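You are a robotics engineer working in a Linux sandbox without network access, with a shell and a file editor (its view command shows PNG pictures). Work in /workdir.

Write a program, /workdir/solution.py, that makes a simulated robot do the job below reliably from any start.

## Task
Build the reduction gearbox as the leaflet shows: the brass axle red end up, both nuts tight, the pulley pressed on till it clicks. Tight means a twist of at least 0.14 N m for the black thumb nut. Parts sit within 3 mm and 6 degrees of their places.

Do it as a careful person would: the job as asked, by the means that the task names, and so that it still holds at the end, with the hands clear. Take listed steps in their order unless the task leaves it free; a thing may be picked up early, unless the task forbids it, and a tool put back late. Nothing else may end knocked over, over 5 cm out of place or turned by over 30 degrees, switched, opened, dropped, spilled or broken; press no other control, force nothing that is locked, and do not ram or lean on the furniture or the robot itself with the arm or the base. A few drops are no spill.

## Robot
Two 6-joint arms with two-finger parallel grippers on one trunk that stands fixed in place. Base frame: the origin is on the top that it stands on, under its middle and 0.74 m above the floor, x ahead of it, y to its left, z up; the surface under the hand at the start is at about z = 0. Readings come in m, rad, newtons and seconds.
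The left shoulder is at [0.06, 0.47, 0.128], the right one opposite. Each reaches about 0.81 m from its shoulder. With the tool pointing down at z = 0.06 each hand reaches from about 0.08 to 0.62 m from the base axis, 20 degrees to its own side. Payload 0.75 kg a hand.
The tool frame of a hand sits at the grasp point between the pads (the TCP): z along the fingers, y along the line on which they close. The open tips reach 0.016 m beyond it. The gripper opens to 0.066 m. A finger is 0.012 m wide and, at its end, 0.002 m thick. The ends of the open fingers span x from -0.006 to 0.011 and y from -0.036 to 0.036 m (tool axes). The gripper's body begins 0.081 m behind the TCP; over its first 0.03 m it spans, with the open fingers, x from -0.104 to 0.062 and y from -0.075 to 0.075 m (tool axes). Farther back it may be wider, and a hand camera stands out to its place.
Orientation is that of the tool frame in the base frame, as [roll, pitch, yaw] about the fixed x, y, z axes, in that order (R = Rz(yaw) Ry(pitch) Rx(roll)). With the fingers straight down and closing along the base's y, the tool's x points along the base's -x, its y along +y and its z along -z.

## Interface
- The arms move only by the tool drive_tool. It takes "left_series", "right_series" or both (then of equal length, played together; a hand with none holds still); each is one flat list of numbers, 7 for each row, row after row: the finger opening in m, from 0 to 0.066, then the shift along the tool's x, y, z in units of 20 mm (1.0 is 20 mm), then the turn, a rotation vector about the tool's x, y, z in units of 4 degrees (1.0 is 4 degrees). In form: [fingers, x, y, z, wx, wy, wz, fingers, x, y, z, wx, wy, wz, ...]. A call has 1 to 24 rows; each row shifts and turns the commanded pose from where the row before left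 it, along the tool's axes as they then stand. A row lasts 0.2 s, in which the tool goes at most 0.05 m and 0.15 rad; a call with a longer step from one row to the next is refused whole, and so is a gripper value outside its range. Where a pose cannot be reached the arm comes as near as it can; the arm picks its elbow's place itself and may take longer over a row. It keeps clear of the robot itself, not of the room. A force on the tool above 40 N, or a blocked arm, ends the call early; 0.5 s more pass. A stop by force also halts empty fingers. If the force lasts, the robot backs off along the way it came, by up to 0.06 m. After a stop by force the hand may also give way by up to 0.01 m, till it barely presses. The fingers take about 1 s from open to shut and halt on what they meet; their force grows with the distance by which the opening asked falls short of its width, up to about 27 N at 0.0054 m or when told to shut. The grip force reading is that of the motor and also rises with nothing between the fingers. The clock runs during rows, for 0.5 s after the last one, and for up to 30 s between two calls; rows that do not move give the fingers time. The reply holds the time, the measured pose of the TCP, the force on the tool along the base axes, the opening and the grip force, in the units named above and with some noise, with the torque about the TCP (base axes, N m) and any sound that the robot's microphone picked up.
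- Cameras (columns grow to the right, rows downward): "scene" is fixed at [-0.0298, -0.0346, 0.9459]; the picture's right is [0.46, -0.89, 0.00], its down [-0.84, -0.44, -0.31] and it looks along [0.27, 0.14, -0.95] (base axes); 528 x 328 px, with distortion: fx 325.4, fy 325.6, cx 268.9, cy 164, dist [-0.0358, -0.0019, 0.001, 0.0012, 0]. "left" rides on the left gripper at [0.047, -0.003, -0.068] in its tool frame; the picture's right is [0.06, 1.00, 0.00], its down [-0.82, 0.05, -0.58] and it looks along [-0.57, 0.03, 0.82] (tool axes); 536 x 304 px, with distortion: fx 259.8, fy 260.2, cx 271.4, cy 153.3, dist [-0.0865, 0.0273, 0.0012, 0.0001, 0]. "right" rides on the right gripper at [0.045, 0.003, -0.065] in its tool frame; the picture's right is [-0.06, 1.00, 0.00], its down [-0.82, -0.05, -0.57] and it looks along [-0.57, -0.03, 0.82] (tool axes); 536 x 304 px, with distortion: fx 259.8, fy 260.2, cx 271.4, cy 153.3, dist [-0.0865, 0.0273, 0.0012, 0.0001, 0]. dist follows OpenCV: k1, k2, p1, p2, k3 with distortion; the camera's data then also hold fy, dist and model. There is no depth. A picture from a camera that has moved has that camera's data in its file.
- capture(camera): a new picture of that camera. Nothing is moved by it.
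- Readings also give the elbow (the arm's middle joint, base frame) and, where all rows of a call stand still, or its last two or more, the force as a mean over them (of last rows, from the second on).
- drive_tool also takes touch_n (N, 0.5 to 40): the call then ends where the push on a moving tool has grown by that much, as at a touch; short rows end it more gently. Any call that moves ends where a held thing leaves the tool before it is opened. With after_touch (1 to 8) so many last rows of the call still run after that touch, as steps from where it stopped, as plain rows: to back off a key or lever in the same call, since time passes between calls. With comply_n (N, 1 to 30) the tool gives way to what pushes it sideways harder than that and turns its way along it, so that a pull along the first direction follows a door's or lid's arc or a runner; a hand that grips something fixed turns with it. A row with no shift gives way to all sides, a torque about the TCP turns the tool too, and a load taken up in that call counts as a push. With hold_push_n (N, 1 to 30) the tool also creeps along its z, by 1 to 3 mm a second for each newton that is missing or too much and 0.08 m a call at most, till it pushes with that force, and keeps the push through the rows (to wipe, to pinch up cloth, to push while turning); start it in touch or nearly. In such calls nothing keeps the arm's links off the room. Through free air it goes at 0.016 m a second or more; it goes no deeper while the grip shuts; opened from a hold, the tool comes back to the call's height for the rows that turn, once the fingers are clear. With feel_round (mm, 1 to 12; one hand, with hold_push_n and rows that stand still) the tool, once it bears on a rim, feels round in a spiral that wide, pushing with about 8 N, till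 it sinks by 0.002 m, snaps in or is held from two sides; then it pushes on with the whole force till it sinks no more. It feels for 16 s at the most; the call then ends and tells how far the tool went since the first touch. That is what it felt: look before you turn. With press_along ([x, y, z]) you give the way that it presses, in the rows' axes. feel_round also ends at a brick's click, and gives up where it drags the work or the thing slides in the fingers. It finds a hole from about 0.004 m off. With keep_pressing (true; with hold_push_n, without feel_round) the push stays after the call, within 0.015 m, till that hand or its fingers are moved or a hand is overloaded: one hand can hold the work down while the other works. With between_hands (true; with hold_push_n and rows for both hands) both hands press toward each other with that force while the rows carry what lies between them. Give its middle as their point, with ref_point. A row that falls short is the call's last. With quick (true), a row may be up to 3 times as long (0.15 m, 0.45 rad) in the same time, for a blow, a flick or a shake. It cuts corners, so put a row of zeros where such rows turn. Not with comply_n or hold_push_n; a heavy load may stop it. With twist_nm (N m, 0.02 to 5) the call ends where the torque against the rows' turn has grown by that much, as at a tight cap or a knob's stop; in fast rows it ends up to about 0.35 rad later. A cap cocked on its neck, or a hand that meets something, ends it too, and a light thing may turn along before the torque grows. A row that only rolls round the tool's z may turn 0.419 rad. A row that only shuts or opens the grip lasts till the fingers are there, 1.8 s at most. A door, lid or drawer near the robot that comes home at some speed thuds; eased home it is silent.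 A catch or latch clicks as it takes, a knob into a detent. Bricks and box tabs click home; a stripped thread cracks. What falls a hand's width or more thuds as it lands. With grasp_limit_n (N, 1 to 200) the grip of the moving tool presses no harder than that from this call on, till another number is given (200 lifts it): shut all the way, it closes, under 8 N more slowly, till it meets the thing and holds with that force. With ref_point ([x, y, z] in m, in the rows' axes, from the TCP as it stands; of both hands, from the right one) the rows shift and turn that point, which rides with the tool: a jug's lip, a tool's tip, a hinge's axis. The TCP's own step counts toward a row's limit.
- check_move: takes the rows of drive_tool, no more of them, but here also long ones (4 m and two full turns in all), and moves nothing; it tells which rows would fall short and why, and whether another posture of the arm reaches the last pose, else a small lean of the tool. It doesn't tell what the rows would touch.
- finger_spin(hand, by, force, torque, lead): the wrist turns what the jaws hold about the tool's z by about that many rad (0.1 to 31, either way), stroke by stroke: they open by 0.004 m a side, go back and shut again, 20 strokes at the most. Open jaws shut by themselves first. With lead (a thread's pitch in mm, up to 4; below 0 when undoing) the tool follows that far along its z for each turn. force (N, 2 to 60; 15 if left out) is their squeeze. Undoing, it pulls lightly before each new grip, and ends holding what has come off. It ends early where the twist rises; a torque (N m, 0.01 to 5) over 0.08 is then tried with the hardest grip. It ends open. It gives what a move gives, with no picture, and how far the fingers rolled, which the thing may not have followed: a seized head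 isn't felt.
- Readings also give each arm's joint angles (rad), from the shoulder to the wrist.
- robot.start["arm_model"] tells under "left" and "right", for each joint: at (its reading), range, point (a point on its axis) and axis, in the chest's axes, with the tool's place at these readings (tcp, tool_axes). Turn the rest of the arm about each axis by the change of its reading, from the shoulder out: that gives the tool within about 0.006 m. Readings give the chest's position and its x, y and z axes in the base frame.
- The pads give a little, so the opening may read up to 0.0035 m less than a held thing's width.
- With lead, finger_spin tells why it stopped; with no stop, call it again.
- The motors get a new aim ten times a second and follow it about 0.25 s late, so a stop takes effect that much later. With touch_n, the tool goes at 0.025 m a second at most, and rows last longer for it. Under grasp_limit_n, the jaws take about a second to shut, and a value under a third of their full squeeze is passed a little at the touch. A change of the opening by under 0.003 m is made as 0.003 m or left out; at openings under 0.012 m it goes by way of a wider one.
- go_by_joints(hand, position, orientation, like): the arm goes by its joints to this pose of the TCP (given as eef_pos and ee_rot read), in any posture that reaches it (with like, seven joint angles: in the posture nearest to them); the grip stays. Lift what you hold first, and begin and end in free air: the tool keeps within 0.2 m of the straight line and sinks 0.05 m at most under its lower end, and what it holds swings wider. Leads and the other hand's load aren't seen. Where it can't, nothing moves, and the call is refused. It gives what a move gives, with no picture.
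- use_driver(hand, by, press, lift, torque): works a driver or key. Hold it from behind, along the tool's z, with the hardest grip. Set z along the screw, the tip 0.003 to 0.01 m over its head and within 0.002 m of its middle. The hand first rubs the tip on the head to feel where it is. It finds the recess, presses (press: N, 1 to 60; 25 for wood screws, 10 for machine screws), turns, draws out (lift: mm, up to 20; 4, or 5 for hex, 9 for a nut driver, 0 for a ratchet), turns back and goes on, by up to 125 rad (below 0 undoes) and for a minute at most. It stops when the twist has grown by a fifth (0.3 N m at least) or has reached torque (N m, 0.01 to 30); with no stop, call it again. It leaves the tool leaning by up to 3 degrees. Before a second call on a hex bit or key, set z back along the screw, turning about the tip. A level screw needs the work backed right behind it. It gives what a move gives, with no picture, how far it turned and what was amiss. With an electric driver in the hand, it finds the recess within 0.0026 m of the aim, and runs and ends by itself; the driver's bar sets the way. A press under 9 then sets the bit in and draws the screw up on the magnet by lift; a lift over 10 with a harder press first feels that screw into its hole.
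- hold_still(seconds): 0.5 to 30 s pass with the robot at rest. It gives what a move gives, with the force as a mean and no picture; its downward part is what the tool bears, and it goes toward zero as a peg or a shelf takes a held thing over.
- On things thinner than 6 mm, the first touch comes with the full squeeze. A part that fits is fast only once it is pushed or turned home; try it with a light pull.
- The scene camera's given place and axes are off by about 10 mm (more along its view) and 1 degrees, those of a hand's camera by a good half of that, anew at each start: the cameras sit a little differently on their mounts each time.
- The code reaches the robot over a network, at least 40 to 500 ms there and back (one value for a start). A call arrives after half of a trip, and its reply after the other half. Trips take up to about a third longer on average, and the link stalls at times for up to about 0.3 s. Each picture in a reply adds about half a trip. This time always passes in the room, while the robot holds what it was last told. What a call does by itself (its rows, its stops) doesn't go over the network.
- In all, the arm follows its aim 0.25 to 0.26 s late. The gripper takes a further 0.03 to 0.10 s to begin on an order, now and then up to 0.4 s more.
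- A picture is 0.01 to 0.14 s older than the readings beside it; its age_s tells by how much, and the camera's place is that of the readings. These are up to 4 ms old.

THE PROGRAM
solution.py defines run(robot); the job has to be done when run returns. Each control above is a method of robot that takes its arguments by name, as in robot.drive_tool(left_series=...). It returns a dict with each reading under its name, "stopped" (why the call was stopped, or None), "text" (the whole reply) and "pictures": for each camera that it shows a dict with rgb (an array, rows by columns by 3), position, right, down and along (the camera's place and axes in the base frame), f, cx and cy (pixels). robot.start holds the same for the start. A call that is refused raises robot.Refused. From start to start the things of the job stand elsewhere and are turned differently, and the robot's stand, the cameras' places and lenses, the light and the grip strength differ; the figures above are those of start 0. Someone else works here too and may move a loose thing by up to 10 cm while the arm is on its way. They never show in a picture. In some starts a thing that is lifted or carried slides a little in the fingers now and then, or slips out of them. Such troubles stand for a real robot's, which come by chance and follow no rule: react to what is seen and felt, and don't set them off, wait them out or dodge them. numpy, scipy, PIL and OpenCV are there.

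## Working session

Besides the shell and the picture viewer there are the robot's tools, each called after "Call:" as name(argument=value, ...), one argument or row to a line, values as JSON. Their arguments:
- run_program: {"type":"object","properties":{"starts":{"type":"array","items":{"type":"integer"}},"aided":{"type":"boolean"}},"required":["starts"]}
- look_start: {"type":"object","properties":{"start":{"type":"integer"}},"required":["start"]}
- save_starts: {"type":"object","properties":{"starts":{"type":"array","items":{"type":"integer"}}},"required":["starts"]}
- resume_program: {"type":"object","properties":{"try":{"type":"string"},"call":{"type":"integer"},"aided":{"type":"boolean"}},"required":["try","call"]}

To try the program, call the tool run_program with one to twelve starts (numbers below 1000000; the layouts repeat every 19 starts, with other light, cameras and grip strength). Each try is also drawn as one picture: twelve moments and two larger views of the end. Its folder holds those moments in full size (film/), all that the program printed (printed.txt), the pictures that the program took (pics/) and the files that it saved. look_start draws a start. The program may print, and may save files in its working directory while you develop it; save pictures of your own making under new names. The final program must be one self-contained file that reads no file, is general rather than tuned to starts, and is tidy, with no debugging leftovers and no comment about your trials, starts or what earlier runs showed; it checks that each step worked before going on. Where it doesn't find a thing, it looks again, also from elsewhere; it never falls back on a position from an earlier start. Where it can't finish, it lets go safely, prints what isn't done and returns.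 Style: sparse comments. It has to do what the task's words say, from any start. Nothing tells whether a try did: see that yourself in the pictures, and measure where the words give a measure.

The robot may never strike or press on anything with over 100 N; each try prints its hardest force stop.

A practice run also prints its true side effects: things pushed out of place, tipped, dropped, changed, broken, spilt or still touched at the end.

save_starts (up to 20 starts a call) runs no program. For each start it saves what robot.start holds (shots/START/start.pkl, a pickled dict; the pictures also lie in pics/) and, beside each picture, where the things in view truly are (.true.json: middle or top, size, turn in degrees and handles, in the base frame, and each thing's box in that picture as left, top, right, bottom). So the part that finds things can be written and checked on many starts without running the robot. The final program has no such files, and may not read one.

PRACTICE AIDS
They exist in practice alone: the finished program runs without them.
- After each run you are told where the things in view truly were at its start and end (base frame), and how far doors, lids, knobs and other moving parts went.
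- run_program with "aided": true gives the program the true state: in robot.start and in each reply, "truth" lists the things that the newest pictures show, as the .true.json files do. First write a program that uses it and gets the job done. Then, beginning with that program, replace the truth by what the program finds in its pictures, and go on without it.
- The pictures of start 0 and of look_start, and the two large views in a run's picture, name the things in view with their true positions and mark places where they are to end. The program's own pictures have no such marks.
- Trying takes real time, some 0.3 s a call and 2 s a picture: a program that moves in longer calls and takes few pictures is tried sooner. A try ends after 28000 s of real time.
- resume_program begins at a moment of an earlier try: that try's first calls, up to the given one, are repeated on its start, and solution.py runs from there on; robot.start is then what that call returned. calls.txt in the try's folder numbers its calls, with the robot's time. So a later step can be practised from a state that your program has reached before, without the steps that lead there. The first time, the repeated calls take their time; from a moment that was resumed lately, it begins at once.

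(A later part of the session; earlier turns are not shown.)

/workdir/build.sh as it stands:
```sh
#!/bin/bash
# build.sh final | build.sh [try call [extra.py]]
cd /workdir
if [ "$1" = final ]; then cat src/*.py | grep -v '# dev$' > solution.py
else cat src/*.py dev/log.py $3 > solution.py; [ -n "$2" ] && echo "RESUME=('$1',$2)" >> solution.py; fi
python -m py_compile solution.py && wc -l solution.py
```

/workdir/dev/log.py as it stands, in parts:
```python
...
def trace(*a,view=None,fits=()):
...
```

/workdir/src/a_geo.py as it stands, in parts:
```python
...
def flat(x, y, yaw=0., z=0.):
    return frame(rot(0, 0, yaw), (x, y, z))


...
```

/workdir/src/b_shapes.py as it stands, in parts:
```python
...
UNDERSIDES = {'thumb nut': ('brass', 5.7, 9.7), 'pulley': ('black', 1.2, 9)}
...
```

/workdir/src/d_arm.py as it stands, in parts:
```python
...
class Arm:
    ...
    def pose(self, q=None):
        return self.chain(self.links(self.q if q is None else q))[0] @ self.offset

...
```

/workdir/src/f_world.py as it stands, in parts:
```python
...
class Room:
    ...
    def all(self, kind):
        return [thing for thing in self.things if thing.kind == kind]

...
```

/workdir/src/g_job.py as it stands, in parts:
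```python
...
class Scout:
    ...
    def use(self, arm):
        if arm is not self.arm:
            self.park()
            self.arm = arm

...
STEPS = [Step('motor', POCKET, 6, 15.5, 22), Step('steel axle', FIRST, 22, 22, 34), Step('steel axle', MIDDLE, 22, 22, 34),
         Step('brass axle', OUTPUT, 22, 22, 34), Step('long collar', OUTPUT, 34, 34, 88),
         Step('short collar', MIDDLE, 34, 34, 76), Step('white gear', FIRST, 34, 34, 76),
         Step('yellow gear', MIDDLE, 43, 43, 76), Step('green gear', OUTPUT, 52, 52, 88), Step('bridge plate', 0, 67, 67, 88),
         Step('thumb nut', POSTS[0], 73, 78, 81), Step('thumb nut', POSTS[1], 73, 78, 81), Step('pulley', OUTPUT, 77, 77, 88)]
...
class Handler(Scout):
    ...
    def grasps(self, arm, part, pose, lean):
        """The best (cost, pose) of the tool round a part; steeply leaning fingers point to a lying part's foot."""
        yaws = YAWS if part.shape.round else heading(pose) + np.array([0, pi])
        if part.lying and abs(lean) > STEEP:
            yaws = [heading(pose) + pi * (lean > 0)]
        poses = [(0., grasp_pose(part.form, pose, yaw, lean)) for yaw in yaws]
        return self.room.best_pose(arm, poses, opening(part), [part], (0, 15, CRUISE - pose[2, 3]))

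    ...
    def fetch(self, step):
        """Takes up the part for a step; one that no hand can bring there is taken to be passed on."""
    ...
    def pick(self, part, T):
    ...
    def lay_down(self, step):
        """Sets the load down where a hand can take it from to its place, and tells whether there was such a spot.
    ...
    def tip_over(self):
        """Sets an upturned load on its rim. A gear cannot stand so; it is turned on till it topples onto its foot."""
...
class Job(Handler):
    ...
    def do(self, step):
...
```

```bash
cd /workdir && grep -n -E 'TROUBLE|=== |held|sees|search|underside|set down|inspect' runs/035_start32/printed.txt | cut -c1-220 | head -70
```

```text
1:[550] === deliver 0.00 78 [ 0.9  0.5  1.3 -0.   1.4 -0. ]
4:[554] TROUBLE the thumb nut is not in the fingers 
5:[561] search thumb nut [] true [151, -54] foot 0 tilt 180
6:[563] search thumb nut [(np.float64(0.63), 'lying thumb nut', array([ 232., -319.,    0.]), 1.56), (np.float64(0.58), 'lying thumb nut', array([ 278., -320.,    0.]), 1.65), (np.float64(0.47), 'thumb nut', array([ 232.
7:[566] search thumb nut [(np.float64(0.62), 'lying thumb nut', array([ 382., -443.,    0.]), 0.05), (np.float64(0.57), 'lying thumb nut', array([ 232., -323.,    0.]), 1.51)] true [151, -54] foot 0 tilt 180
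8:[570] search thumb nut [(np.float64(0.66), 'lying thumb nut', array([ 364., -470.,    0.]), 0.76), (np.float64(0.51), 'thumb nut', array([ 354., -459.,    0.]), 0.0), (np.float64(0.45), 'thumb nut', array([ 387., -448.
9:[574] search thumb nut [(np.float64(0.66), 'thumb nut', array([156., -55.,   0.]), 0.0), (np.float64(0.56), 'lying thumb nut', array([156., -59.,   0.]), 1.06)] true [151, -54] foot 0 tilt 180
10:[578] search thumb nut [(np.float64(0.59), 'lying thumb nut', array([ 274., -320.,    0.]), 1.55), (np.float64(0.43), 'thumb nut', array([ 411., -383.,    0.]), 0.0)] true [151, -54] foot 0 tilt 180
11:[582] search thumb nut [(np.float64(0.58), 'lying thumb nut', array([ 362., -473.,    0.]), 0.6), (np.float64(0.46), 'thumb nut', array([ 394., -561.,    0.]), 0.0)] true [151, -54] foot 0 tilt 180
12:[586] search thumb nut [(np.float64(0.7), 'lying thumb nut', array([409., -58.,   0.]), 1.61), (np.float64(0.59), 'lying thumb nut', array([157., -60.,   0.]), 1.28), (np.float64(0.46), 'thumb nut', array([413., -55.,
13:[589] search thumb nut [] true [151, -54] foot 0 tilt 180
14:[591] search thumb nut [(np.float64(0.64), 'lying thumb nut', array([275.,  29.,  22.]), 0.34), (np.float64(0.51), 'lying thumb nut', array([411.,  53.,   0.]), 1.44)] true [151, -54] foot 0 tilt 180
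15:[593] search thumb nut [(np.float64(0.67), 'lying thumb nut', array([275.,  32.,  22.]), 0.32), (np.float64(0.66), 'lying thumb nut', array([161., -52.,   0.]), 3.01), (np.float64(0.43), 'lying thumb nut', array([411.
16:[595] search thumb nut [(np.float64(0.51), 'lying thumb nut', array([415., -53.,   0.]), 1.66)] true [151, -54] foot 0 tilt 180
17:[597] search thumb nut [] true [151, -54] foot 0 tilt 180
18:[601] search thumb nut [(np.float64(0.63), 'lying thumb nut', array([412.,  51.,   0.]), 1.58)] true [151, -54] foot 0 tilt 180
19:[605] search thumb nut [(np.float64(0.56), 'lying thumb nut', array([333.,  20.,  22.]), -0.15)] true [151, -54] foot 0 tilt 180
20:[609] search thumb nut [] true [151, -54] foot 0 tilt 180
21:[612] search thumb nut [(np.float64(0.79), 'thumb nut', array([158., -49.,   0.]), -0.01), (np.float64(0.72), 'lying thumb nut', array([156., -50.,   0.]), 0.62)] true [151, -54] foot 0 tilt 180
22:[615] search thumb nut [(np.float64(0.71), 'thumb nut', array([155., -49.,   0.]), -0.01), (np.float64(0.57), 'thumb nut', array([ 279., -324.,    0.]), 0.0), (np.float64(0.53), 'thumb nut', array([ 232., -323.,    0.
23:[619] search thumb nut [(np.float64(0.8), 'thumb nut', array([156., -50.,   0.]), 0.0), (np.float64(0.72), 'thumb nut', array([156., -50.,   0.]), -0.01), (np.float64(0.5), 'lying thumb nut', array([158., -48.,   0.])
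24:[619] === plan Step(kind='thumb nut', x=-84.0, seat=73, low=78, mouth=81) thumb nut 0.21 right lean 0.00 [ 1.3  0.4  1.7 -0.   1.  -0.1]
25:[624] sees thumb nut 0.68 1.00 [-1.  -1.2 -0.6  0.  -0.  -0.6] in tool [  0.    0.1 131. ] true [151, -54] foot 0 tilt 180
26:[624]   underside 1.00
28:[624] TROUBLE the thumb nut is the wrong way round 
29:[628] === plan Step(kind='thumb nut', x=-84.0, seat=73, low=78, mouth=81) upturned thumb nut 1.87 right lean -40.00 [1.  0.5 1.8 0.8 1.1 0.9]
30:[630] sees upturned thumb nut 0.79 1.00 [ 1.8 -1.5 -0.8  0.1  0.1  0.7] in tool [  0.9   0.9 168. ] true [151, -54] foot 0 tilt 180
32:[633] sees upturned thumb nut 0.89 1.00 [-0.9 -0.1 -1.2  0.1  0.2  0.2] in tool [-17.5  -0.4  35.9] true [151, -54] foot 0 tilt 180
34:[635] sees upturned thumb nut 0.83 1.00 [ 0.2 -0.3 -1.2  0.2  0.2  0.1] in tool [-6.8  0.2 23.6] true [151, -54] foot 0 tilt 180
36:[637] sees upturned thumb nut 0.80 1.00 [-0.3  0.  -1.1  0.2  0.2  0.1] in tool [-4.   0.4 20.2] true [151, -54] foot 0 tilt 180
38:[640] held 20.70 0.82 0.90 moved [-0.2 -0.   0.3] up [37.6 -0.2] est [153.4 -50.8  30.1] true [150, -55] foot 32 tilt 180
39:[640] === tip over upturned thumb nut 43.94 1.21 (array([215. ,  -8.6,  22.5]), array([ 1.5,  0.4,  1.9, -1.2,  0.7,  1.8]))
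40:[643] held 20.70 0.87 0.90 moved [ 0.3 -0.   0.6] up [34.8 -0.5] est [229.5  -0.4  24. ] true [218, -9] foot 11 tilt 97
41:[644] set down [231.1   0.3  11. ] [0.  1.  0.7]
42:[648] === plan Step(kind='thumb nut', x=-84.0, seat=73, low=78, mouth=81) lying thumb nut 5.93 right lean 0.00 [ 1.2  0.6  1.4 -0.   1.2  0.6]
43:[651] sees lying thumb nut 0.73 1.00 [-4.7  0.3 -0.5 -0.   0.1  0.6] in tool [  6.1   3.  130.2] true [217, -9] foot -3 tilt 90
45:[654] sees lying thumb nut 0.70 1.00 [ 0.3  0.4  0.6  0.1  0.1 -0. ] in tool [ 0.1  0.7 48.8] true [217, -9] foot -3 tilt 90
47:[656] sees lying thumb nut 0.77 1.00 [-0.2  0.3  1.   0.1  0.  -0.3] in tool [ 2.3 -0.9 24.4] true [217, -9] foot -3 tilt 90
49:[658] sees lying thumb nut 0.77 1.00 [-0.2 -0.1  1.   0.1  0.1 -0.5] in tool [ 1.9 -0.5 19.4] true [217, -9] foot -3 tilt 90
51:[661] held 20.40 0.84 0.68 moved [0.1 0.1 0.4] up [-0.8 -0.2] est [220.8  -2.5  34.5] true [218, -6] foot 31 tilt 90
52:[661] === lay down lying thumb nut 2.50 [230.6  -1.7  19.8]
53:[664] held 20.40 0.80 0.65 moved [-0.2 -0.   0.2] up [-0.3 -0.2] est [229.8  -0.4  12.8] true [227, -4] foot 10 tilt 89
54:[665] set down [230.6  -0.3   0.3] [0.1 0.3 0.8]
55:[669] === plan Step(kind='thumb nut', x=-84.0, seat=73, low=78, mouth=81) lying thumb nut 2.09 right lean 35.00 [ 1.   0.4  1.8  0.8  0.7 -1.6]
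56:[674] sees lying thumb nut 0.91 1.00 [-1.7 -4.5  0.5 -0.1  0.1  0.5] in tool [  7.9   3.1 152.6] true [223, -5] foot -1 tilt 90
58:[677] sees lying thumb nut 0.89 1.00 [ 0.9 -0.5  1.2  0.1  0.2 -0.9] in tool [26.3  2.1 43.1] true [223, -5] foot -1 tilt 90
60:[679] sees lying thumb nut 0.88 1.00 [-0.2  0.   1.1  0.1  0.1  0.8] in tool [12.8  0.8 23.8] true [223, -5] foot -1 tilt 90
62:[681] sees lying thumb nut 0.90 1.00 [ 0.1 -0.   1.3  0.1  0.1 -0.4] in tool [10.9 -0.6 20.4] true [223, -5] foot -1 tilt 90
64:[684] held 20.70 0.81 0.88 moved [-0.1  0.   0. ] up [47.1 -0.4] est [224.1   3.6  44.3] true [223, -6] foot 31 tilt 90
65:[684] === lay down thumb nut 1.97 [221.9   4.   12. ]
66:[687] held 20.70 0.86 0.88 moved [-0.1 -0.   0.1] up [47.4 -0.1] est [229.    1.5  17.6] true [227, -3] foot 13 tilt 17
67:[688] set down [230.    0.    4.9] [ 0.5 -2.9  1.1]
68:[692] === plan Step(kind='thumb nut', x=-84.0, seat=73, low=78, mouth=81) thumb nut 0.30 right lean 0.00 [ 1.2  0.6  1.3 -0.   1.2  1.4]
69:[696] sees thumb nut 0.75 1.00 [-2.3 -0.1  0.  -0.  -0.  -0.3] in tool [  1.8   1.2 131.9] true [225, -2] foot 0 tilt 0
71:[699] sees thumb nut 0.80 1.00 [-0.1  1.   0.8  0.1  0.  -0.1] in tool [-0.3  1.  40.9] true [225, -2] foot 0 tilt 0
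73:[701] sees thumb nut 0.79 1.00 [-0.3  0.2  1.   0.1  0.1  0. ] in tool [-0.2  0.4 26.1] true [225, -2] foot 0 tilt 0
75:[703] sees thumb nut 0.80 1.00 [-0.1 -0.1  1.  -0.   0.1 -0.1] in tool [-0.1  0.5 19.7] true [225, -2] foot 0 tilt 0
77:[706] held 20.70 0.84 0.80 moved [ 0.1  0.1 -0.1] up [-0.2  0.1] est [227.8   0.6  34. ] true [225, -3] foot 33 tilt 0
78:[706] === deliver 0.28 78 [ 0.9  0.5  1.3 -0.   1.4  0.3]
80:[711] held 20.70 0.78 0.80 moved [-0.1 -0.  -0. ] up [0.2 0.1] est [342.2 -78.4 116.4] true [338, -83] foot 115 tilt 0
82:[713] held 20.70 0.78 0.80 moved [-0. -0.  0.] up [ 0.7 -0. ] est [342.  -79.   97.6] true [338, -83] foot 96 tilt 0
84:[715] held 20.70 0.77 0.80 moved [-0.   0.1 -0. ] up [1.  0.1] est [341.9 -77.7  89.7] true [338, -82] foot 88 tilt 1
124:[799] inspect thumb nut 0.85 1.00 [ 0.3  0.  -0.1] or 0.85 [0.3 0.2 0.1] true [339, -84] foot 73 tilt 0
125:[799] === plan Step(kind='thumb nut', x=84.0, seat=73, low=78, mouth=81) thumb nut 0.21 left lean 0.00 [-0.9  0.2  2.1 -0.   0.9 -0.4]
126:[802] sees thumb nut 0.83 1.00 [ 0.3 -0.3 -0.  -0.  -0.   0.3] in tool [ -2.4   0.5 128.6] true [263, 188] foot 0 tilt 0
128:[805] sees thumb nut 0.69 1.00 [ 0.1  0.   0.4 -0.1 -0.   0. ] in tool [-3.1  0.3 38.9] true [263, 188] foot 0 tilt 0
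130:[807] sees thumb nut 0.71 1.00 [-0.1 -0.   0.8 -0.1 -0.2 -0.1] in tool [ 0.   0.3 24.9] true [263, 188] foot 0 tilt 0
132:[809] sees thumb nut 0.68 1.00 [-0.1  0.1  0.5 -0.1 -0.1 -0. ] in tool [-1.   0.2 20. ] true [263, 188] foot 0 tilt 0
134:[812] held 20.70 0.79 0.80 moved [ 1.3 -0.   0.4] up [-0.   0.2] est [264.8 191.   35. ] true [263, 188] foot 35 tilt 0
135:[812] === deliver 0.14 78 [-1.   0.4  1.5 -0.   1.3 -0. ]
```

View /workdir/runs/035_start32/film.png

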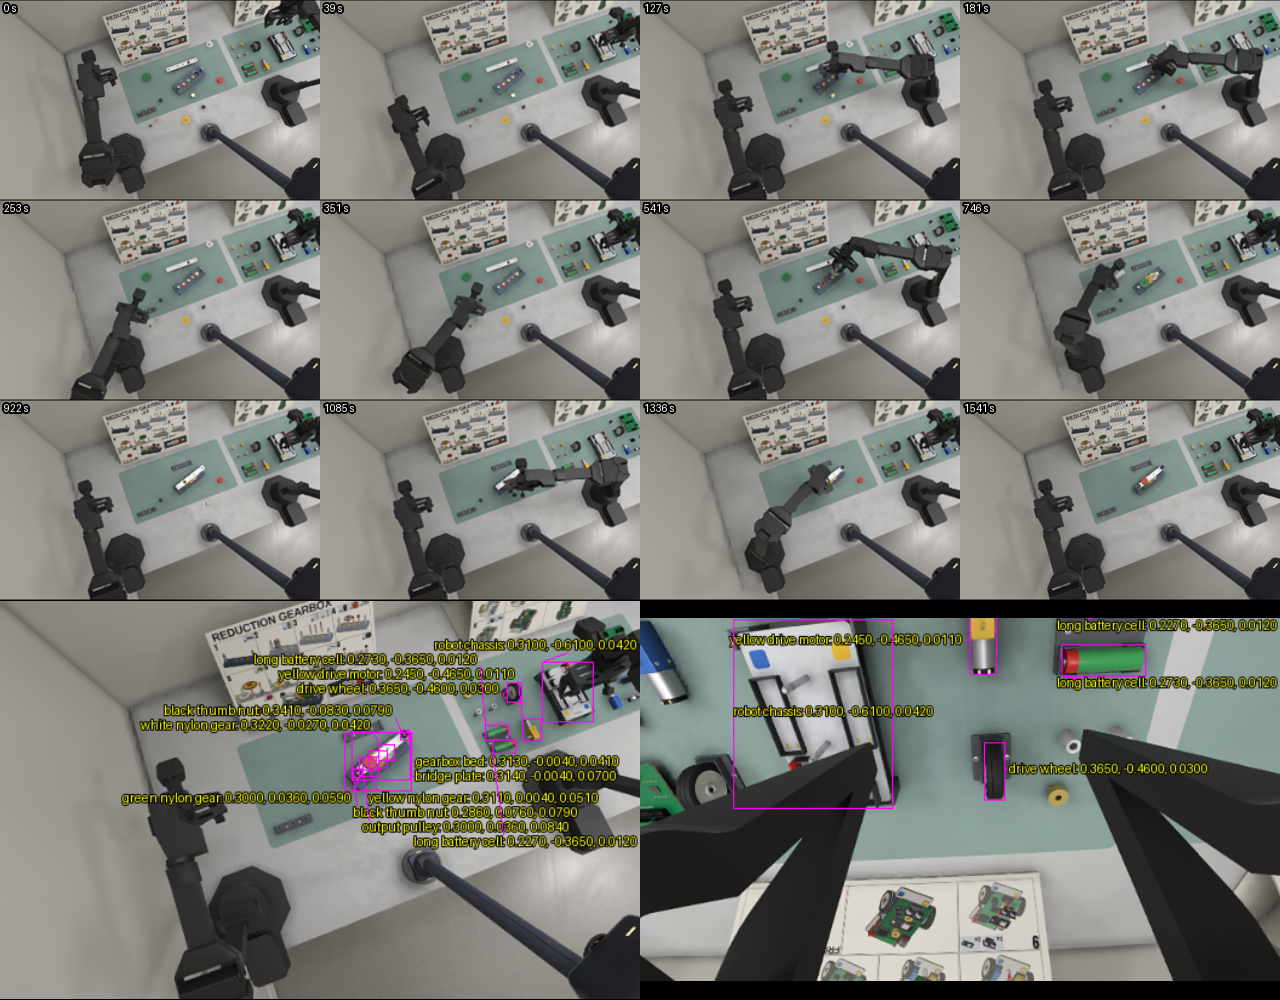

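```bash
cd /workdir && grep -E '=== plan' runs/033_start22/printed.txt | cut -c1-120; ls runs/033_start22 | grep ck_ | tr '\n' ' '; cat src/b_shapes.py | sed -n 95,204p; grep -n -A16 'def shows_underside' src/c_vision.py
```

```text
[128] === plan Step(kind='motor', x=-55.0, seat=6, low=15.5, mouth=22) motor 0.10 left lean 0.00 [-0.4 -0.2  2.5 -0.   0
[268] === plan Step(kind='steel axle', x=-25.0, seat=22, low=22, mouth=34) steel axle 0.00 left lean 8.00 [-0.7 -0.3  2.
[306] === plan Step(kind='steel axle', x=7.4, seat=22, low=22, mouth=34) steel axle 0.05 left lean 8.00 [-0.8 -0.2  2.5 
[341] === plan Step(kind='brass axle', x=42.2, seat=22, low=22, mouth=34) brass axle 0.04 left lean 8.00 [-0.9 -0.2  2.4
[375] === plan Step(kind='long collar', x=42.2, seat=34, low=34, mouth=88) long collar 1.15 right lean 0.00 [ 1.2  0.4  
[412] === plan Step(kind='short collar', x=7.4, seat=34, low=34, mouth=76) short collar 4.19 right lean -16.00 [ 0.9  0.
[453] === plan Step(kind='white gear', x=-25.0, seat=34, low=34, mouth=76) white gear 0.20 right lean 0.00 [ 0.9  0.3  1
[498] === plan Step(kind='yellow gear', x=7.4, seat=43, low=43, mouth=76) yellow gear 0.23 left lean 0.00 [-0.7  0.6  1.
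[539] === plan Step(kind='green gear', x=42.2, seat=52, low=52, mouth=88) green gear 0.11 left lean 0.00 [-0.8  0.2  2. 
[580] === plan Step(kind='bridge plate', x=0, seat=67, low=67, mouth=88) bridge plate 3.08 left lean 16.00 [-0.8  0.8  1
[641] === plan Step(kind='thumb nut', x=-84.0, seat=73, low=78, mouth=81) thumb nut 1.98 left lean 0.00 [-1.   0.3  2.  
[857] === plan Step(kind='thumb nut', x=84.0, seat=73, low=78, mouth=81) thumb nut 1.95 right lean 0.00 [ 1.1  0.6  1.3 
[962] === plan Step(kind='pulley', x=42.2, seat=77, low=77, mouth=88) pulley 0.39 right lean 8.00 [ 0.7  0.2  2.1  0.   
ck_0072_step.pkl ck_0268_step.pkl ck_0306_step.pkl ck_0341_step.pkl ck_0375_step.pkl ck_0412_step.pkl ck_0453_step.pkl ck_0498_step.pkl ck_0539_step.pkl ck_0580_step.pkl ck_0618_step.pkl ck_0857_step.pkl ck_0962_step.pkl             low = (np.array([-length, -width, bottom]) + slack - points) / way
            high = (np.array([length, width, top]) - slack - points) / way
            hidden |= np.minimum(low, high).max(1).clip(0) < np.maximum(low, high).min(1).clip(None, 1)
        return hidden

    def distance(self, points):
        x, y, z = points.T
        sides = [(np.hypot(x - at, y) - r, bottom, top) for at, r, bottom, top in self.solids]
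        sides += [(np.maximum(abs(x) - length, abs(y) - width), bottom, top)
                  for length, width, bottom, top in self.blocks]
        return np.min([np.maximum(side, np.maximum(bottom - z, z - top)) for side, bottom, top in sides], 0)


class Tipped:
    """A round part that lies on its side with its top toward +x; rest is its upright frame."""
    round, teeth = False, None

    def __init__(self, upright, paint):
        self.upright, self.paint = upright, paint
        self.rest = frame(rot(0, pi / 2, 0), (-upright.height / 2, 0, upright.radius))
        self.radius, self.height = max(upright.radius, upright.height / 2), 2 * upright.radius
        self.lumps = [apply(self.rest, lump) for lump in upright.lumps]
        self.points = apply(self.rest, upright.points)

    def edges(self, eye):
        edges = self.upright.edges(apply(inv(self.rest), eye), fine=False)
        return np.c_[apply(self.rest, edges[:, :3]), edges[:, 3:] @ self.rest[:3, :3].T]

    def hides(self, points, eye, slack=0.3):
        return self.upright.hides(apply(inv(self.rest), points), apply(inv(self.rest), eye), slack)

    def distance(self, points):
        return self.upright.distance(apply(inv(self.rest), points))


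TEETH_RANGE = 190.
POCKET, FIRST, MIDDLE, OUTPUT, POSTS = -55., -25., 7.4, 42.2, (-84., 84.)
BUSHES = FIRST, MIDDLE, OUTPUT
SLOTS = {-38.: 'steel axle', 0.: 'steel axle', 38.: 'brass axle'}
SHAPES = {
    'bed': Shape(blocks=[(97.85, 31.95, 0.5, 21.9)],
                 rounds=[(x, 7.42, 22, 33.7) for x in BUSHES] + [(x, 6.35, 22, 66.5) for x in POSTS]
                 + [(x, 2.73, 66.5, 79.7) for x in POSTS],
                 rings=[(POCKET, 12.2, 22), (OUTPUT, 12, 22)] + [(x, 3.95, 34) for x in BUSHES],
                 paint=[('blue', 0, (98, 32), 19), ('red', OUTPUT, 12, 22)]),
    'bridge plate': Shape(blocks=[(95.9, 11.9, 0, 6)],
                          rings=[(x, 3.4, 6) for x in BUSHES + POSTS] + [(OUTPUT, 9, 6)],
                          paint=[('pale', 0, (96, 12), 6), ('red', OUTPUT, 9, 6)]),
    'rack': Shape(blocks=[(56, 13, 0, 3.8)], rounds=[(x, 7.9, 3.8, 17.5) for x in SLOTS],
                  rings=[(x, 3, 4.8) for x in (-19, 19)],
                  paint=[('dark', 0, (56, 13), 4), ('red', 38, 3.5, 65)]),
    'motor': Shape(rounds=[(0, 11.65, 1, 27.8)], teeth=(14, 28, 36.2), paint=[('brass', 0, 9, 35)]),
    'steel axle': Shape(rounds=[(0, 2.87, 1, 52.85)], rings=[(0, 1.96, 54.1)]),
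    'brass axle': Shape(rounds=[(0, 2.87, 1, 64.85)], rings=[(0, 1.96, 66.1)]),
    'long collar': Shape(rounds=[(0, 6.42, 0.3, 17.7)], rings=[(0, 3.15, 17.45)], paint=[('black', 0, 7.5, 9)]),
    'short collar': Shape(rounds=[(0, 6.38, 0.4, 8.65)], rings=[(0, 3.15, 8.4)], paint=[('orange', 0, 7, 5)]),
    'white gear': Shape(teeth=(36, 0, 6), cores=[(0, 8.5, 6, 16)], rings=[(0, 3.17, 16)],
                        paint=[('pale', 0, 21, 6), ('dark', 0, 5, 14)]),
    'yellow gear': Shape(teeth=(40, 0, 6), cores=[(0, 8.5, 6, 16)], rings=[(0, 3.17, 16)],
                         paint=[('yellow', 0, 24, 5)]),
    'green gear': Shape(teeth=(44, 0, 6), rounds=[(0, 8, 6, 14)], rings=[(0, 3.17, 14)],
                        paint=[('green', 0, 26.5, 5)]),
    'thumb nut': Shape(rounds=[(0, 10.85, 3, 11.9)], rings=[(0, 3, 11.9)], paint=[('black', 0, 11.5, 6)]),
    'pulley': Shape(rounds=[(0, 17, 0.7, 14)], paint=[('red', 0, 17.5, 8)]),
    'upturned white gear': Shape(teeth=(36, 10, 16), cores=[(0, 8.5, 0, 10)], rings=[(0, 3.17, 16)],
                                 paint=[('pale', 0, 21, 16), ('dark', 0, 4, 16)]),
    'upturned yellow gear': Shape(teeth=(40, 10, 16), cores=[(0, 8.5, 0, 10)], rings=[(0, 3.17, 16)],
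                                  paint=[('yellow', 0, 24, 14)]),
    'upturned green gear': Shape(teeth=(44, 8, 14), cores=[(0, 8, 0, 8)], rings=[(0, 3.17, 14)],
                                 paint=[('green', 0, 26.5, 12)]),
    'upturned thumb nut': Shape(rounds=[(0, 10.85, 0.1, 9), (0, 7.9, 9, 11.9)]),
    'upturned pulley': Shape(rounds=[(0, 17, 0.7, 14)], rings=[(0, 3, 14)]),
}
SHAPES.update({'lying ' + kind: Tipped(SHAPES[kind], paint) for kind, paint in {
    'motor': [('odd', -4, (14, 11), 14), ('brass', 14, 6, 14)],
    'steel axle': [('odd', 0, (27, 3.5), 3)],
    'brass axle': [('odd', 0, (33, 3.5), 3), ('red', 28, 4, 3)],
    'long collar': [('black', 0, (9, 6.5), 7)],
    'short collar': [('orange', 0, (5, 6.5), 7)],
    'thumb nut': [('black', 0, (6, 11), 11)],
    'pulley': [('red', 0, (8, 17), 17)]}.items()})
# What tells an underside: a colour, a radius where it is and one where it is not.
UNDERSIDES = {'thumb nut': ('brass', 5.7, 9.7), 'pulley': ('black', 1.2, 9)}


class Thing:
    """Something on the table. Its form is its kind, with a word in front where it does not stand upright."""

    def __init__(self, kind, pose):
        self.kind = self.form = kind
        self.pose = self.home = pose
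        self.shape, self.lost = SHAPES[kind], False

    def shaped(self, form):
        return self.shape if form == self.form else SHAPES[form]

    def become(self, form, pose):
        self.shape, self.form, self.pose, self.lost = self.shaped(form), form, pose, False

    @property
    def lying(self):
        return self.form.startswith('lying')

    @property
    def upturned(self):
        return self.form.startswith('upturned')

    def covers(self, pose):
        """Whether the middle of pose lies within this thing's outline, on the same level."""
        return self.shape.distance(apply(inv(self.pose) @ pose, [[0, 0, 3.5]]))[0] < 3
313:    def shows_underside(self, kind, pose):
314-        """Whether the top of a part that is thought to be at pose looks like its underside."""
315-        if kind not in UNDERSIDES or (self.eye - pose[:3, 3]) @ pose[:3, 2] < 0.5 * norm(self.eye - pose[:3, 3]):
316-            return False
317-        colour, *radii = UNDERSIDES[kind]
318-        rings = [apply(inv(self.camera) @ pose, circle(0, radius, SHAPES[kind].height)[None, :, :3]) for radius in radii]
319-        inner, outer = (np.median(self.sample(self.colour(colour), self.project(ring))) for ring in rings)
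320-        trace('  underside', inner - outer) if inner - outer > 0.15 else None  # dev
321-        return inner - outer > 0.4
322-
323-    def hunt(self, shape, pose, reach, others=()):
324-        """A rough search for a long thing that has been pushed and turned."""
325-        return self.search(shape, pose, (reach, reach, 0), 3., others, np.radians(np.arange(-15, 16, 2.5)))
326-
327-    def fit_mount(self):
328-        """Finds where the camera truly sits, from the fingers in the picture."""
329-        fingers, start = Fingers(self.gap), self.tool
```

```bash
cd /workdir && cat > dev/x_flip.py <<'EOF'

def flip(job, step):
    part=job.room.all(step.kind)[0]
    best=min((job.grasps(arm,part,part.pose,radians(-40))+(arm,) for arm in job.arms), key=lambda o:o[0])
    trace('FLIP',step.kind,best[0])
    job.use(best[2]); job.pick(part,best[1])
    job.tip_over()
    if step.kind=='pulley':
        # stand it on its head: take it with the foot end up
        part.pose=part.pose@flat(0,0,pi)
        keep=UNDERSIDES.pop('pulley')
        job.fetch(step); job.lay_down(step)
        UNDERSIDES['pulley']=keep
    part.lost=True
def main(job):
    for k in range(N_STEPS):
        step=STEPS[job.done]
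        flip(job,step)
        job.do(step); job.done+=1
    trace('ALL DONE')
N_STEPS=3
EOF
./build.sh 033_start22 453 dev/x_flip.py
```

```text
2225 solution.py
```

Call:
resume_program(
  try="033_start22",
  call=453,
  aided=true,
)

```text
start 22: the program ran to its end; ended at 1194 s after 421 calls; force stops 0; side effects: none; picture: runs/036_start22/film.png
truly, at the start (base frame, m): gearbox bed middle [0.175, 0.011, 0.041], turned 17.0 degrees; pinion motor middle [0.266, 0.392, 0.018], turned -151.0 degrees; short collar middle [0.473, -0.029, 0.005], turned 48.0 degrees; long collar middle [0.21, -0.094, 0.009], turned -135.0 degrees; white nylon gear middle [0.285, -0.165, 0.008], turned -148.0 degrees; yellow nylon gear middle [0.459, 0.149, 0.008], turned 34.0 degrees; green nylon gear middle [0.318, 0.211, 0.007], turned 100.0 degrees; bridge plate middle [0.415, 0.0, 0.015], turned -90.0 degrees; black thumb nut middle [0.313, -0.034, 0.006], turned 169.0 degrees; black thumb nut middle [0.246, 0.146, 0.006], turned -97.0 degrees; output pulley middle [0.354, -0.226, 0.007], turned -134.0 degrees; leaflet middle [0.622, 0.072, 0.133], turned -89.0 degrees; tall spacer middle [0.345, -0.335, 0.014], turned -90.0 degrees; long battery cell middle [0.273, -0.365, 0.012], turned -90.0 degrees; long battery cell middle [0.227, -0.365, 0.012], turned -90.0 degrees; tall spacer middle [0.345, -0.385, 0.014], turned -90.0 degrees
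truly, at the end (base frame, m): 
), (np.float64(0.45), 'upturned white gear', array([302., -72.,   0.]), 0.01)] true None
[862] search white gear [(np.float64(0.71), 'upturned white gear', array([302., -73.,   0.]), 0.03), (np.float64(0.54), 'white gear', array([302., -73.,   0.]), 0.03), (np.float64(0.43), 'upturned white gear', array([303., -73.,   0.]), -0.01)] true None
[866] search white gear [(np.float64(0.53), 'upturned white gear', array([303., -72.,   0.]), -0.0), (np.float64(0.46), 'upturned white gear', array([302., -71.,   0.]), -0.02), (np.float64(0.45), 'white gear', array([303., -73.,   0.]), 0.0)] true None
[866] === plan Step(kind='white gear', x=-25.0, seat=34, low=34, mouth=76) upturned white gear 3.58 right lean -35.00 [0.8 0.5 1.8 0.8 0.9 1.3]
[869] sees upturned white gear 0.30 1.00 [ 1.9 -3.5  0.1 -0.   0.  -0.2] in tool [ -8.9  -0.3 153.6] true None
white gear: the white gear is not where it was
[869] TROUBLE the white gear is not where it was 
[869] GAVE UP the white gear could not be fitted
```

```bash
cd /workdir && cut -c1-330 runs/036_start22/printed.txt | sed 's/np.float64//g; s/array//g' | head -60
```

```text
[453] FLIP white gear 0.66
[457] sees white gear 0.52 1.00 [ 2.1 -2.3 -1.3 -0.2 -0.2  1.6] in tool [ -7.6  -2.  163.3] true [285, -165] foot 0 tilt 0
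[459] settled 0 [ 0.6  2.4 -0.3] [1.3 1.1 0. ]
[460] sees white gear 0.99 0.68 [-1.9  2.3  0.3 -0.   0.1  1.3] in tool [-16.2   0.   39.9] true [285, -165] foot 0 tilt 0
[461] settled 0 [ 1.1 -0.5  0.5] [ 0.1 -0.2  0.7]
[462] sees white gear 0.99 0.67 [ 0.2 -0.   0.4  0.1  0.1  0. ] in tool [-8.9  0.5 29.1] true [285, -165] foot 0 tilt 0
[464] settled 1 [-0.1 -0.3 -1.2] [ 0.4 -0.2 -0.2]
[465] sees white gear 0.98 0.67 [-0.   0.1  0.4  0.   0.2  0. ] in tool [-5.5  0.4 23. ] true [285, -165] foot 0 tilt 0
[466] shut 14.40 33.00 [-0.1  0.1  0. ]
[468] held 14.40 0.97 0.59 moved [ 0.1  0.  -0.1] up [36.5 -0. ] est [ 281.1 -164.6   34.3] true [285, -165] foot 33 tilt 0
[468] === tip over white gear 72.44 2.38 (([280.4, -71.7,  63.6]), ([ 0.7,  0.8,  1.5,  1.1,  1.6, -2.3]))
[473] held 14.40 0.89 0.59 moved [-0. -0. -0.] up [36.7  0.1] est [261.6 -60.2  65.6] true [271, -64] foot 33 tilt 112
[474] set down [259.8 -59.6  59.8] [ 1.   0.3 -0.6]
[482] search white gear [((0.62), 'upturned white gear', ([295., -74.,   0.]), 0.0), ((0.54), 'white gear', ([297., -74.,   0.]), 0.01)] true [299, -75] foot 0 tilt 180
[485] search white gear [((0.48), 'upturned white gear', ([294., -75.,   0.]), -0.0), ((0.46), 'white gear', ([295., -74.,   0.]), 0.0), ((0.43), 'upturned white gear', ([294., -73.,   0.]), 0.04)] true [299, -75] foot 0 tilt 180
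[489] search white gear [((0.57), 'upturned white gear', ([294., -75.,   0.]), 0.0), ((0.45), 'upturned white gear', ([295., -75.,   0.]), 0.02), ((0.44), 'white gear', ([295., -74.,   0.]), -0.0)] true [299, -75] foot 0 tilt 180
[493] search white gear [((0.57), 'upturned white gear', ([295., -72.,   0.]), 0.01), ((0.49), 'white gear', ([295., -74.,   0.]), 0.0), ((0.43), 'upturned white gear', ([295., -73.,   0.]), 0.01)] true [299, -75] foot 0 tilt 180
[493] === plan Step(kind='white gear', x=-25.0, seat=34, low=34, mouth=76) upturned white gear 2.05 right lean -35.00 [ 1.2  0.3  2.  -0.9  0.4 -1.7]
[498] sees upturned white gear 0.36 1.00 [-4.4 -1.9 -1.1 -0.1  0.1 -0.1] in tool [-11.9   2.7 153.7] true [299, -75] foot 0 tilt 180
[500] settled 0 [-2.1 -1.4 -1.9] [-1.   0.5  0. ]
[501] sees upturned white gear 0.98 1.00 [ 4.8  2.   1.1  0.1 -0.2  4.6] in tool [-10.    1.   41.3] true [299, -75] foot 0 tilt 180
[502] settled 0 [-0.8 -0.7 -1.3] [ 0.2 -0.6  0.4]
[503] sees upturned white gear 0.98 1.00 [-0.1 -0.2  0.9  0.  -0.2 -0. ] in tool [-6.9  0.4 24.9] true [299, -75] foot 0 tilt 180
[504] settled 0 [-0.7 -0.5  0.2] [-0.1 -0.1 -0.6]
[505] sees upturned white gear 0.98 1.00 [-0.   0.2  0.9  0.1 -0.1  0. ] in tool [-4.9  0.3 21.8] true [299, -75] foot 0 tilt 180
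[506] shut 41.00 32.70 [0.4 0.2 0.9]
white gear: the white gear is not in the fingers
[506] TROUBLE the white gear is not in the fingers 
[514] search white gear [((0.65), 'upturned white gear', ([293., -74.,   0.]), 0.0), ((0.6), 'white gear', ([293., -74.,   0.]), 0.01)] true [298, -74] foot 0 tilt 180
[517] search white gear [((0.49), 'upturned white gear', ([293., -73.,   0.]), 0.0), ((0.44), 'white gear', ([294., -74.,   0.]), 0.01), ((0.43), 'upturned white gear', ([295., -72.,   0.]), -0.03)] true [298, -74] foot 0 tilt 180
[521] search white gear [((0.59), 'upturned white gear', ([293., -73.,   0.]), 0.0), ((0.59), 'white gear', ([294., -73.,   0.]), 0.01), ((0.53), 'upturned white gear', ([293., -72.,   0.]), 0.01)] true [298, -74] foot 0 tilt 180
[525] search white gear [((0.48), 'white gear', ([294., -73.,   0.]), 0.0), ((0.48), 'upturned white gear', ([294., -72.,   0.]), -0.01)] true [298, -74] foot 0 tilt 180
[525] === plan Step(kind='white gear', x=-25.0, seat=34, low=34, mouth=76) upturned white gear 1.89 left lean -40.00 [-0.9  0.8  1.3 -0.8  0.9 -1.5]
[529] sees upturned white gear 0.60 1.00 [-1.4 -0.4 -1.1  0.1  0.1 -4. ] in tool [-11.1  -1.6 166. ] true [298, -74] foot 0 tilt 180
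[531] settled 0 [ 0.6  1.6 -0.5] [-3.   2.3 -0.3]
[532] sees upturned white gear 0.98 1.00 [-0.2 -0.6  0.   0.   0.  -0.7] in tool [-19.3  -0.   38.5] true [298, -74] foot 0 tilt 180
[533] settled 0 [ 1.3  0.3 -1.6] [-0.4  1.  -0.5]
[534] sees upturned white gear 0.98 1.00 [-0.1  0.1  0.3 -0.   0.1 -0. ] in tool [-9.1  1.4 24.4] true [298, -74] foot 0 tilt 180
[537] settled 2 [-0.4  0.2  1.2] [-1.5  1.6 -0.2]
[538] sees upturned white gear 0.97 1.00 [ 0.1 -0.   0.4 -0.   0.   0. ] in tool [-8.3  0.1 22.2] true [298, -74] foot 0 tilt 180
[539] shut 41.00 33.30 [-0.1  0.2 -0.1]
white gear: the white gear is not in the fingers
[539] TROUBLE the white gear is not in the fingers 
[545] search white gear [((0.66), 'upturned white gear', ([295., -76.,   0.]), 0.05), ((0.57), 'white gear', ([298., -77.,   0.]), -0.0)] true None
[548] search white gear [((0.55), 'upturned white gear', ([294., -78.,   0.]), 0.01), ((0.47), 'upturned white gear', ([294., -76.,   0.]), 0.0), ((0.46), 'white gear', ([295., -81.,   0.]), 0.0)] true None
[552] search white gear [((0.5), 'upturned white gear', ([293., -78.,   0.]), -0.01), ((0.48), 'white gear', ([293., -81.,   0.]), 0.0), ((0.43), 'upturned white gear', ([293., -76.,   0.]), -0.01)] true None
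[556] search white gear [((0.51), 'upturned white gear', ([296., -75.,   0.]), 0.01), ((0.48), 'white gear', ([301., -78.,   0.]), 0.0), ((0.45), 'upturned white gear', ([295., -75.,   0.]), 0.09)] true None
[556] === plan Step(kind='white gear', x=-25.0, seat=34, low=34, mouth=76) upturned white gear 2.06 right lean -40.00 [0.7 0.6 1.5 0.7 1.3 0.9]
[560] sees upturned white gear 0.36 1.00 [ 5.8  1.8  0.5  0.1 -0.  -0.5] in tool [ -8.9   1.4 160.8] true None
[562] settled 0 [1.8 0.8 1.3] [0.2 0.6 0.8]
[563] sees upturned white gear 0.99 1.00 [-5.7  2.8  0.6  0.1  0.1  6.2] in tool [-14.8  -2.2  42.6] true None
[564] settled 0 [ 2.  -0.8 -0.5] [ 0.3  0.  -0.9]
[565] sees upturned white gear 0.98 1.00 [ 0.3 -0.1  0.5  0.1  0.1 -0. ] in tool [-7.8 -0.2 25.6] true None
[566] settled 0 [ 0.7 -0.6  0.8] [ 1.5 -0.1 -0.2]
[567] sees upturned white gear 0.98 1.00 [ 0.2  0.1  0.4  0.1  0.1 -0. ] in tool [-6.   0.1 22. ] true None
[568] shut 41.00 33.00 [0.3 0.  1. ]
white gear: the white gear is not in the fingers
[568] TROUBLE the white gear is not in the fingers 
[574] search white gear [((0.7), 'upturned white gear', ([294., -75.,   0.]), 0.01), ((0.65), 'white gear', ([295., -74.,   0.]), -0.0)] true [299, -75] foot 0 tilt 180
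[577] search white gear [((0.46), 'upturned white gear', ([296., -74.,   0.]), -0.01), ((0.45), 'upturned white gear', ([294., -74.,   0.]), 0.05), ((0.44), 'white gear', ([295., -74.,   0.]), -0.0)] true [299, -75] foot 0 tilt 180
```

```bash
cd /workdir && python - <<'EOF'
import cv2,numpy as np
ims=[cv2.imread(f'runs/036_start22/v{n:04d}.jpg') for n in (498,869,501,493)]
ims=[cv2.resize(i,None,fx=.7,fy=.7) for i in ims]
cv2.imwrite('/tmp/a.png',np.vstack([np.hstack(ims[:2]),np.hstack(ims[2:])]))
EOF
sed -n 1,94p src/b_shapes.py
```

```text
# ---------------------------------------------------------------- shapes

def circle(x, r, z):
    n = max(12, int(2.2 * r))
    a = (np.arange(n) + 0.5) * 2 * pi / n
    return np.c_[x + r * np.cos(a), r * np.sin(a), np.full(n, z), -np.sin(a), np.cos(a), np.zeros(n)]


def segment(a, b, step=4.):
    a, b = np.array(a, float), np.array(b, float)
    n = max(2, int(norm(b - a) / step))
    t = (np.arange(n)[:, None] + 0.5) / n
    return np.c_[a + t * (b - a), np.tile((b - a) / norm(b - a), (n, 1))]


def tooth_edges(count, z):
    pitch, edges = 2 * pi / count, []
    for side in (-1, 1):
        tip, root = (rot(0, 0, side * half * pitch) @ [0.6 * (count + out), 0, z]
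                     for half, out in ((0.12, 2), (0.34, -2)))
        edges.append(np.r_[(tip + root) / 2, (tip - root) / norm(tip - root)])
    edges.append([0.6 * (count + 2) - 0.15, 0, z, 0, 1, 0])
    pairs = np.reshape(edges, (-1, 3))
    return np.vstack([(pairs @ rot(0, 0, -k * pitch)).reshape(-1, 6) for k in range(count)])


class Shape:
    """Upright solids along the x axis, with the origin in the middle of the foot.

    rounds and cores: (x, radius, bottom, top), with and without clean edges; blocks: (half length,
    half width, bottom, top); rings: (x, radius, height); teeth: (count, bottom, top); paint:
    (colour, x, radius or half sizes, height).
    """

    def __init__(self, rounds=(), cores=(), blocks=(), rings=(), teeth=None, paint=()):
        self.rounds, self.blocks, self.rings, self.teeth, self.paint = rounds, blocks, rings, teeth, paint
        self.cores = [*cores] + ([(0, 0.6 * teeth[0] - 0.5, *teeth[1:])] if teeth else [])
        self.solids = [*rounds, *self.cores]
        self.height = max(solid[3] for solid in [*self.solids, *blocks])
        self.round = not blocks
        self.radius = max([solid[1] for solid in self.solids] + [block[0] for block in blocks])
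        edges = [circle(*ring) for ring in rings] + [circle(x, r, z) for x, r, *ends in rounds for z in ends]
        for length, width, *ends in blocks:
            for side, z in itertools.product((-1, 1), ends):
                edges += [segment((5 - length, side * width, z), (length - 5, side * width, z), 6),
                          segment((side * length, 5 - width, z), (side * length, width - 5, z))]
        self.fixed = np.vstack(edges + [np.zeros((0, 6))])
        self.lumps = [np.vstack([circle(x, r, z)[:, :3] for z in ends]) for x, r, *ends in self.solids]
        self.lumps += [grid(np.linspace(-length, length, 17), [-width, width], ends) for length, width, *ends in blocks]
        self.points, self.rest = np.vstack([*self.lumps, np.zeros(3)]), np.eye(4)
        if teeth:
            self.fine = tooth_edges(teeth[0], teeth[2])
            self.blurred = np.vstack([circle(0, 0.6 * teeth[0] + 0.3, z) for z in teeth[1:]])

    def carrying(self, part, x, z):
        """This shape with another one standing on it."""
        def moved(rows, across):
            return [(row[0] + across, row[1], *(height + z for height in row[2:])) for row in rows]

        cores = moved(part.cores, x)
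        if part.teeth:
            cores.append((x, 0.6 * part.teeth[0] + 1.5, z + part.teeth[1], z + part.teeth[2]))
        return Shape([*self.rounds, *moved(part.rounds, x)], self.cores + cores, [*self.blocks, *moved(part.blocks, 0)],
                     [*self.rings, *moved(part.rings, x)], paint=self.paint[:1])

    def edges(self, eye, fine=True):
        """Rows of point and direction, for the edges that can be seen from eye."""
        edges = [self.fixed]
        if self.teeth:
            edges.append(self.fine if fine and norm(eye) < TEETH_RANGE else self.blurred)
        for x, r, bottom, top in self.rounds:
            bearing = atan2(eye[1], eye[0] - x)
            half = acos(min(1, r / max(hypot(eye[0] - x, eye[1]), 1e-6)))
            if half > 0.5 and top - bottom > 4:
                for a in (bearing - half, bearing + half):
                    foot = x + r * cos(a), r * sin(a)
                    edges.append(segment((*foot, bottom + 1), (*foot, top - 1), 2.5))
        edges = np.vstack(edges)
        return edges[~self.hides(edges[:, :3], eye)]

    def hides(self, points, eye, slack=0.3):
        way = eye - points
        way[abs(way) < 1e-9] = 1e-9
        hidden = np.zeros(len(points), bool)
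        for x, r, bottom, top in self.solids:
            out = points[:, :2] - [x, 0]
            a, b = (way[:, :2] ** 2).sum(1), (out * way[:, :2]).sum(1)
            root = np.sqrt(np.maximum(b * b - a * ((out ** 2).sum(1) - (r - slack) ** 2), 0))
            levels = (np.array([[bottom + slack], [top - slack]]) - points[:, 2]) / way[:, 2]
            hidden |= (np.maximum((-b - root) / a, levels.min(0)).clip(0)
                       < np.minimum((root - b) / a, levels.max(0)).clip(None, 1))
        for length, width, bottom, top in self.blocks:
```

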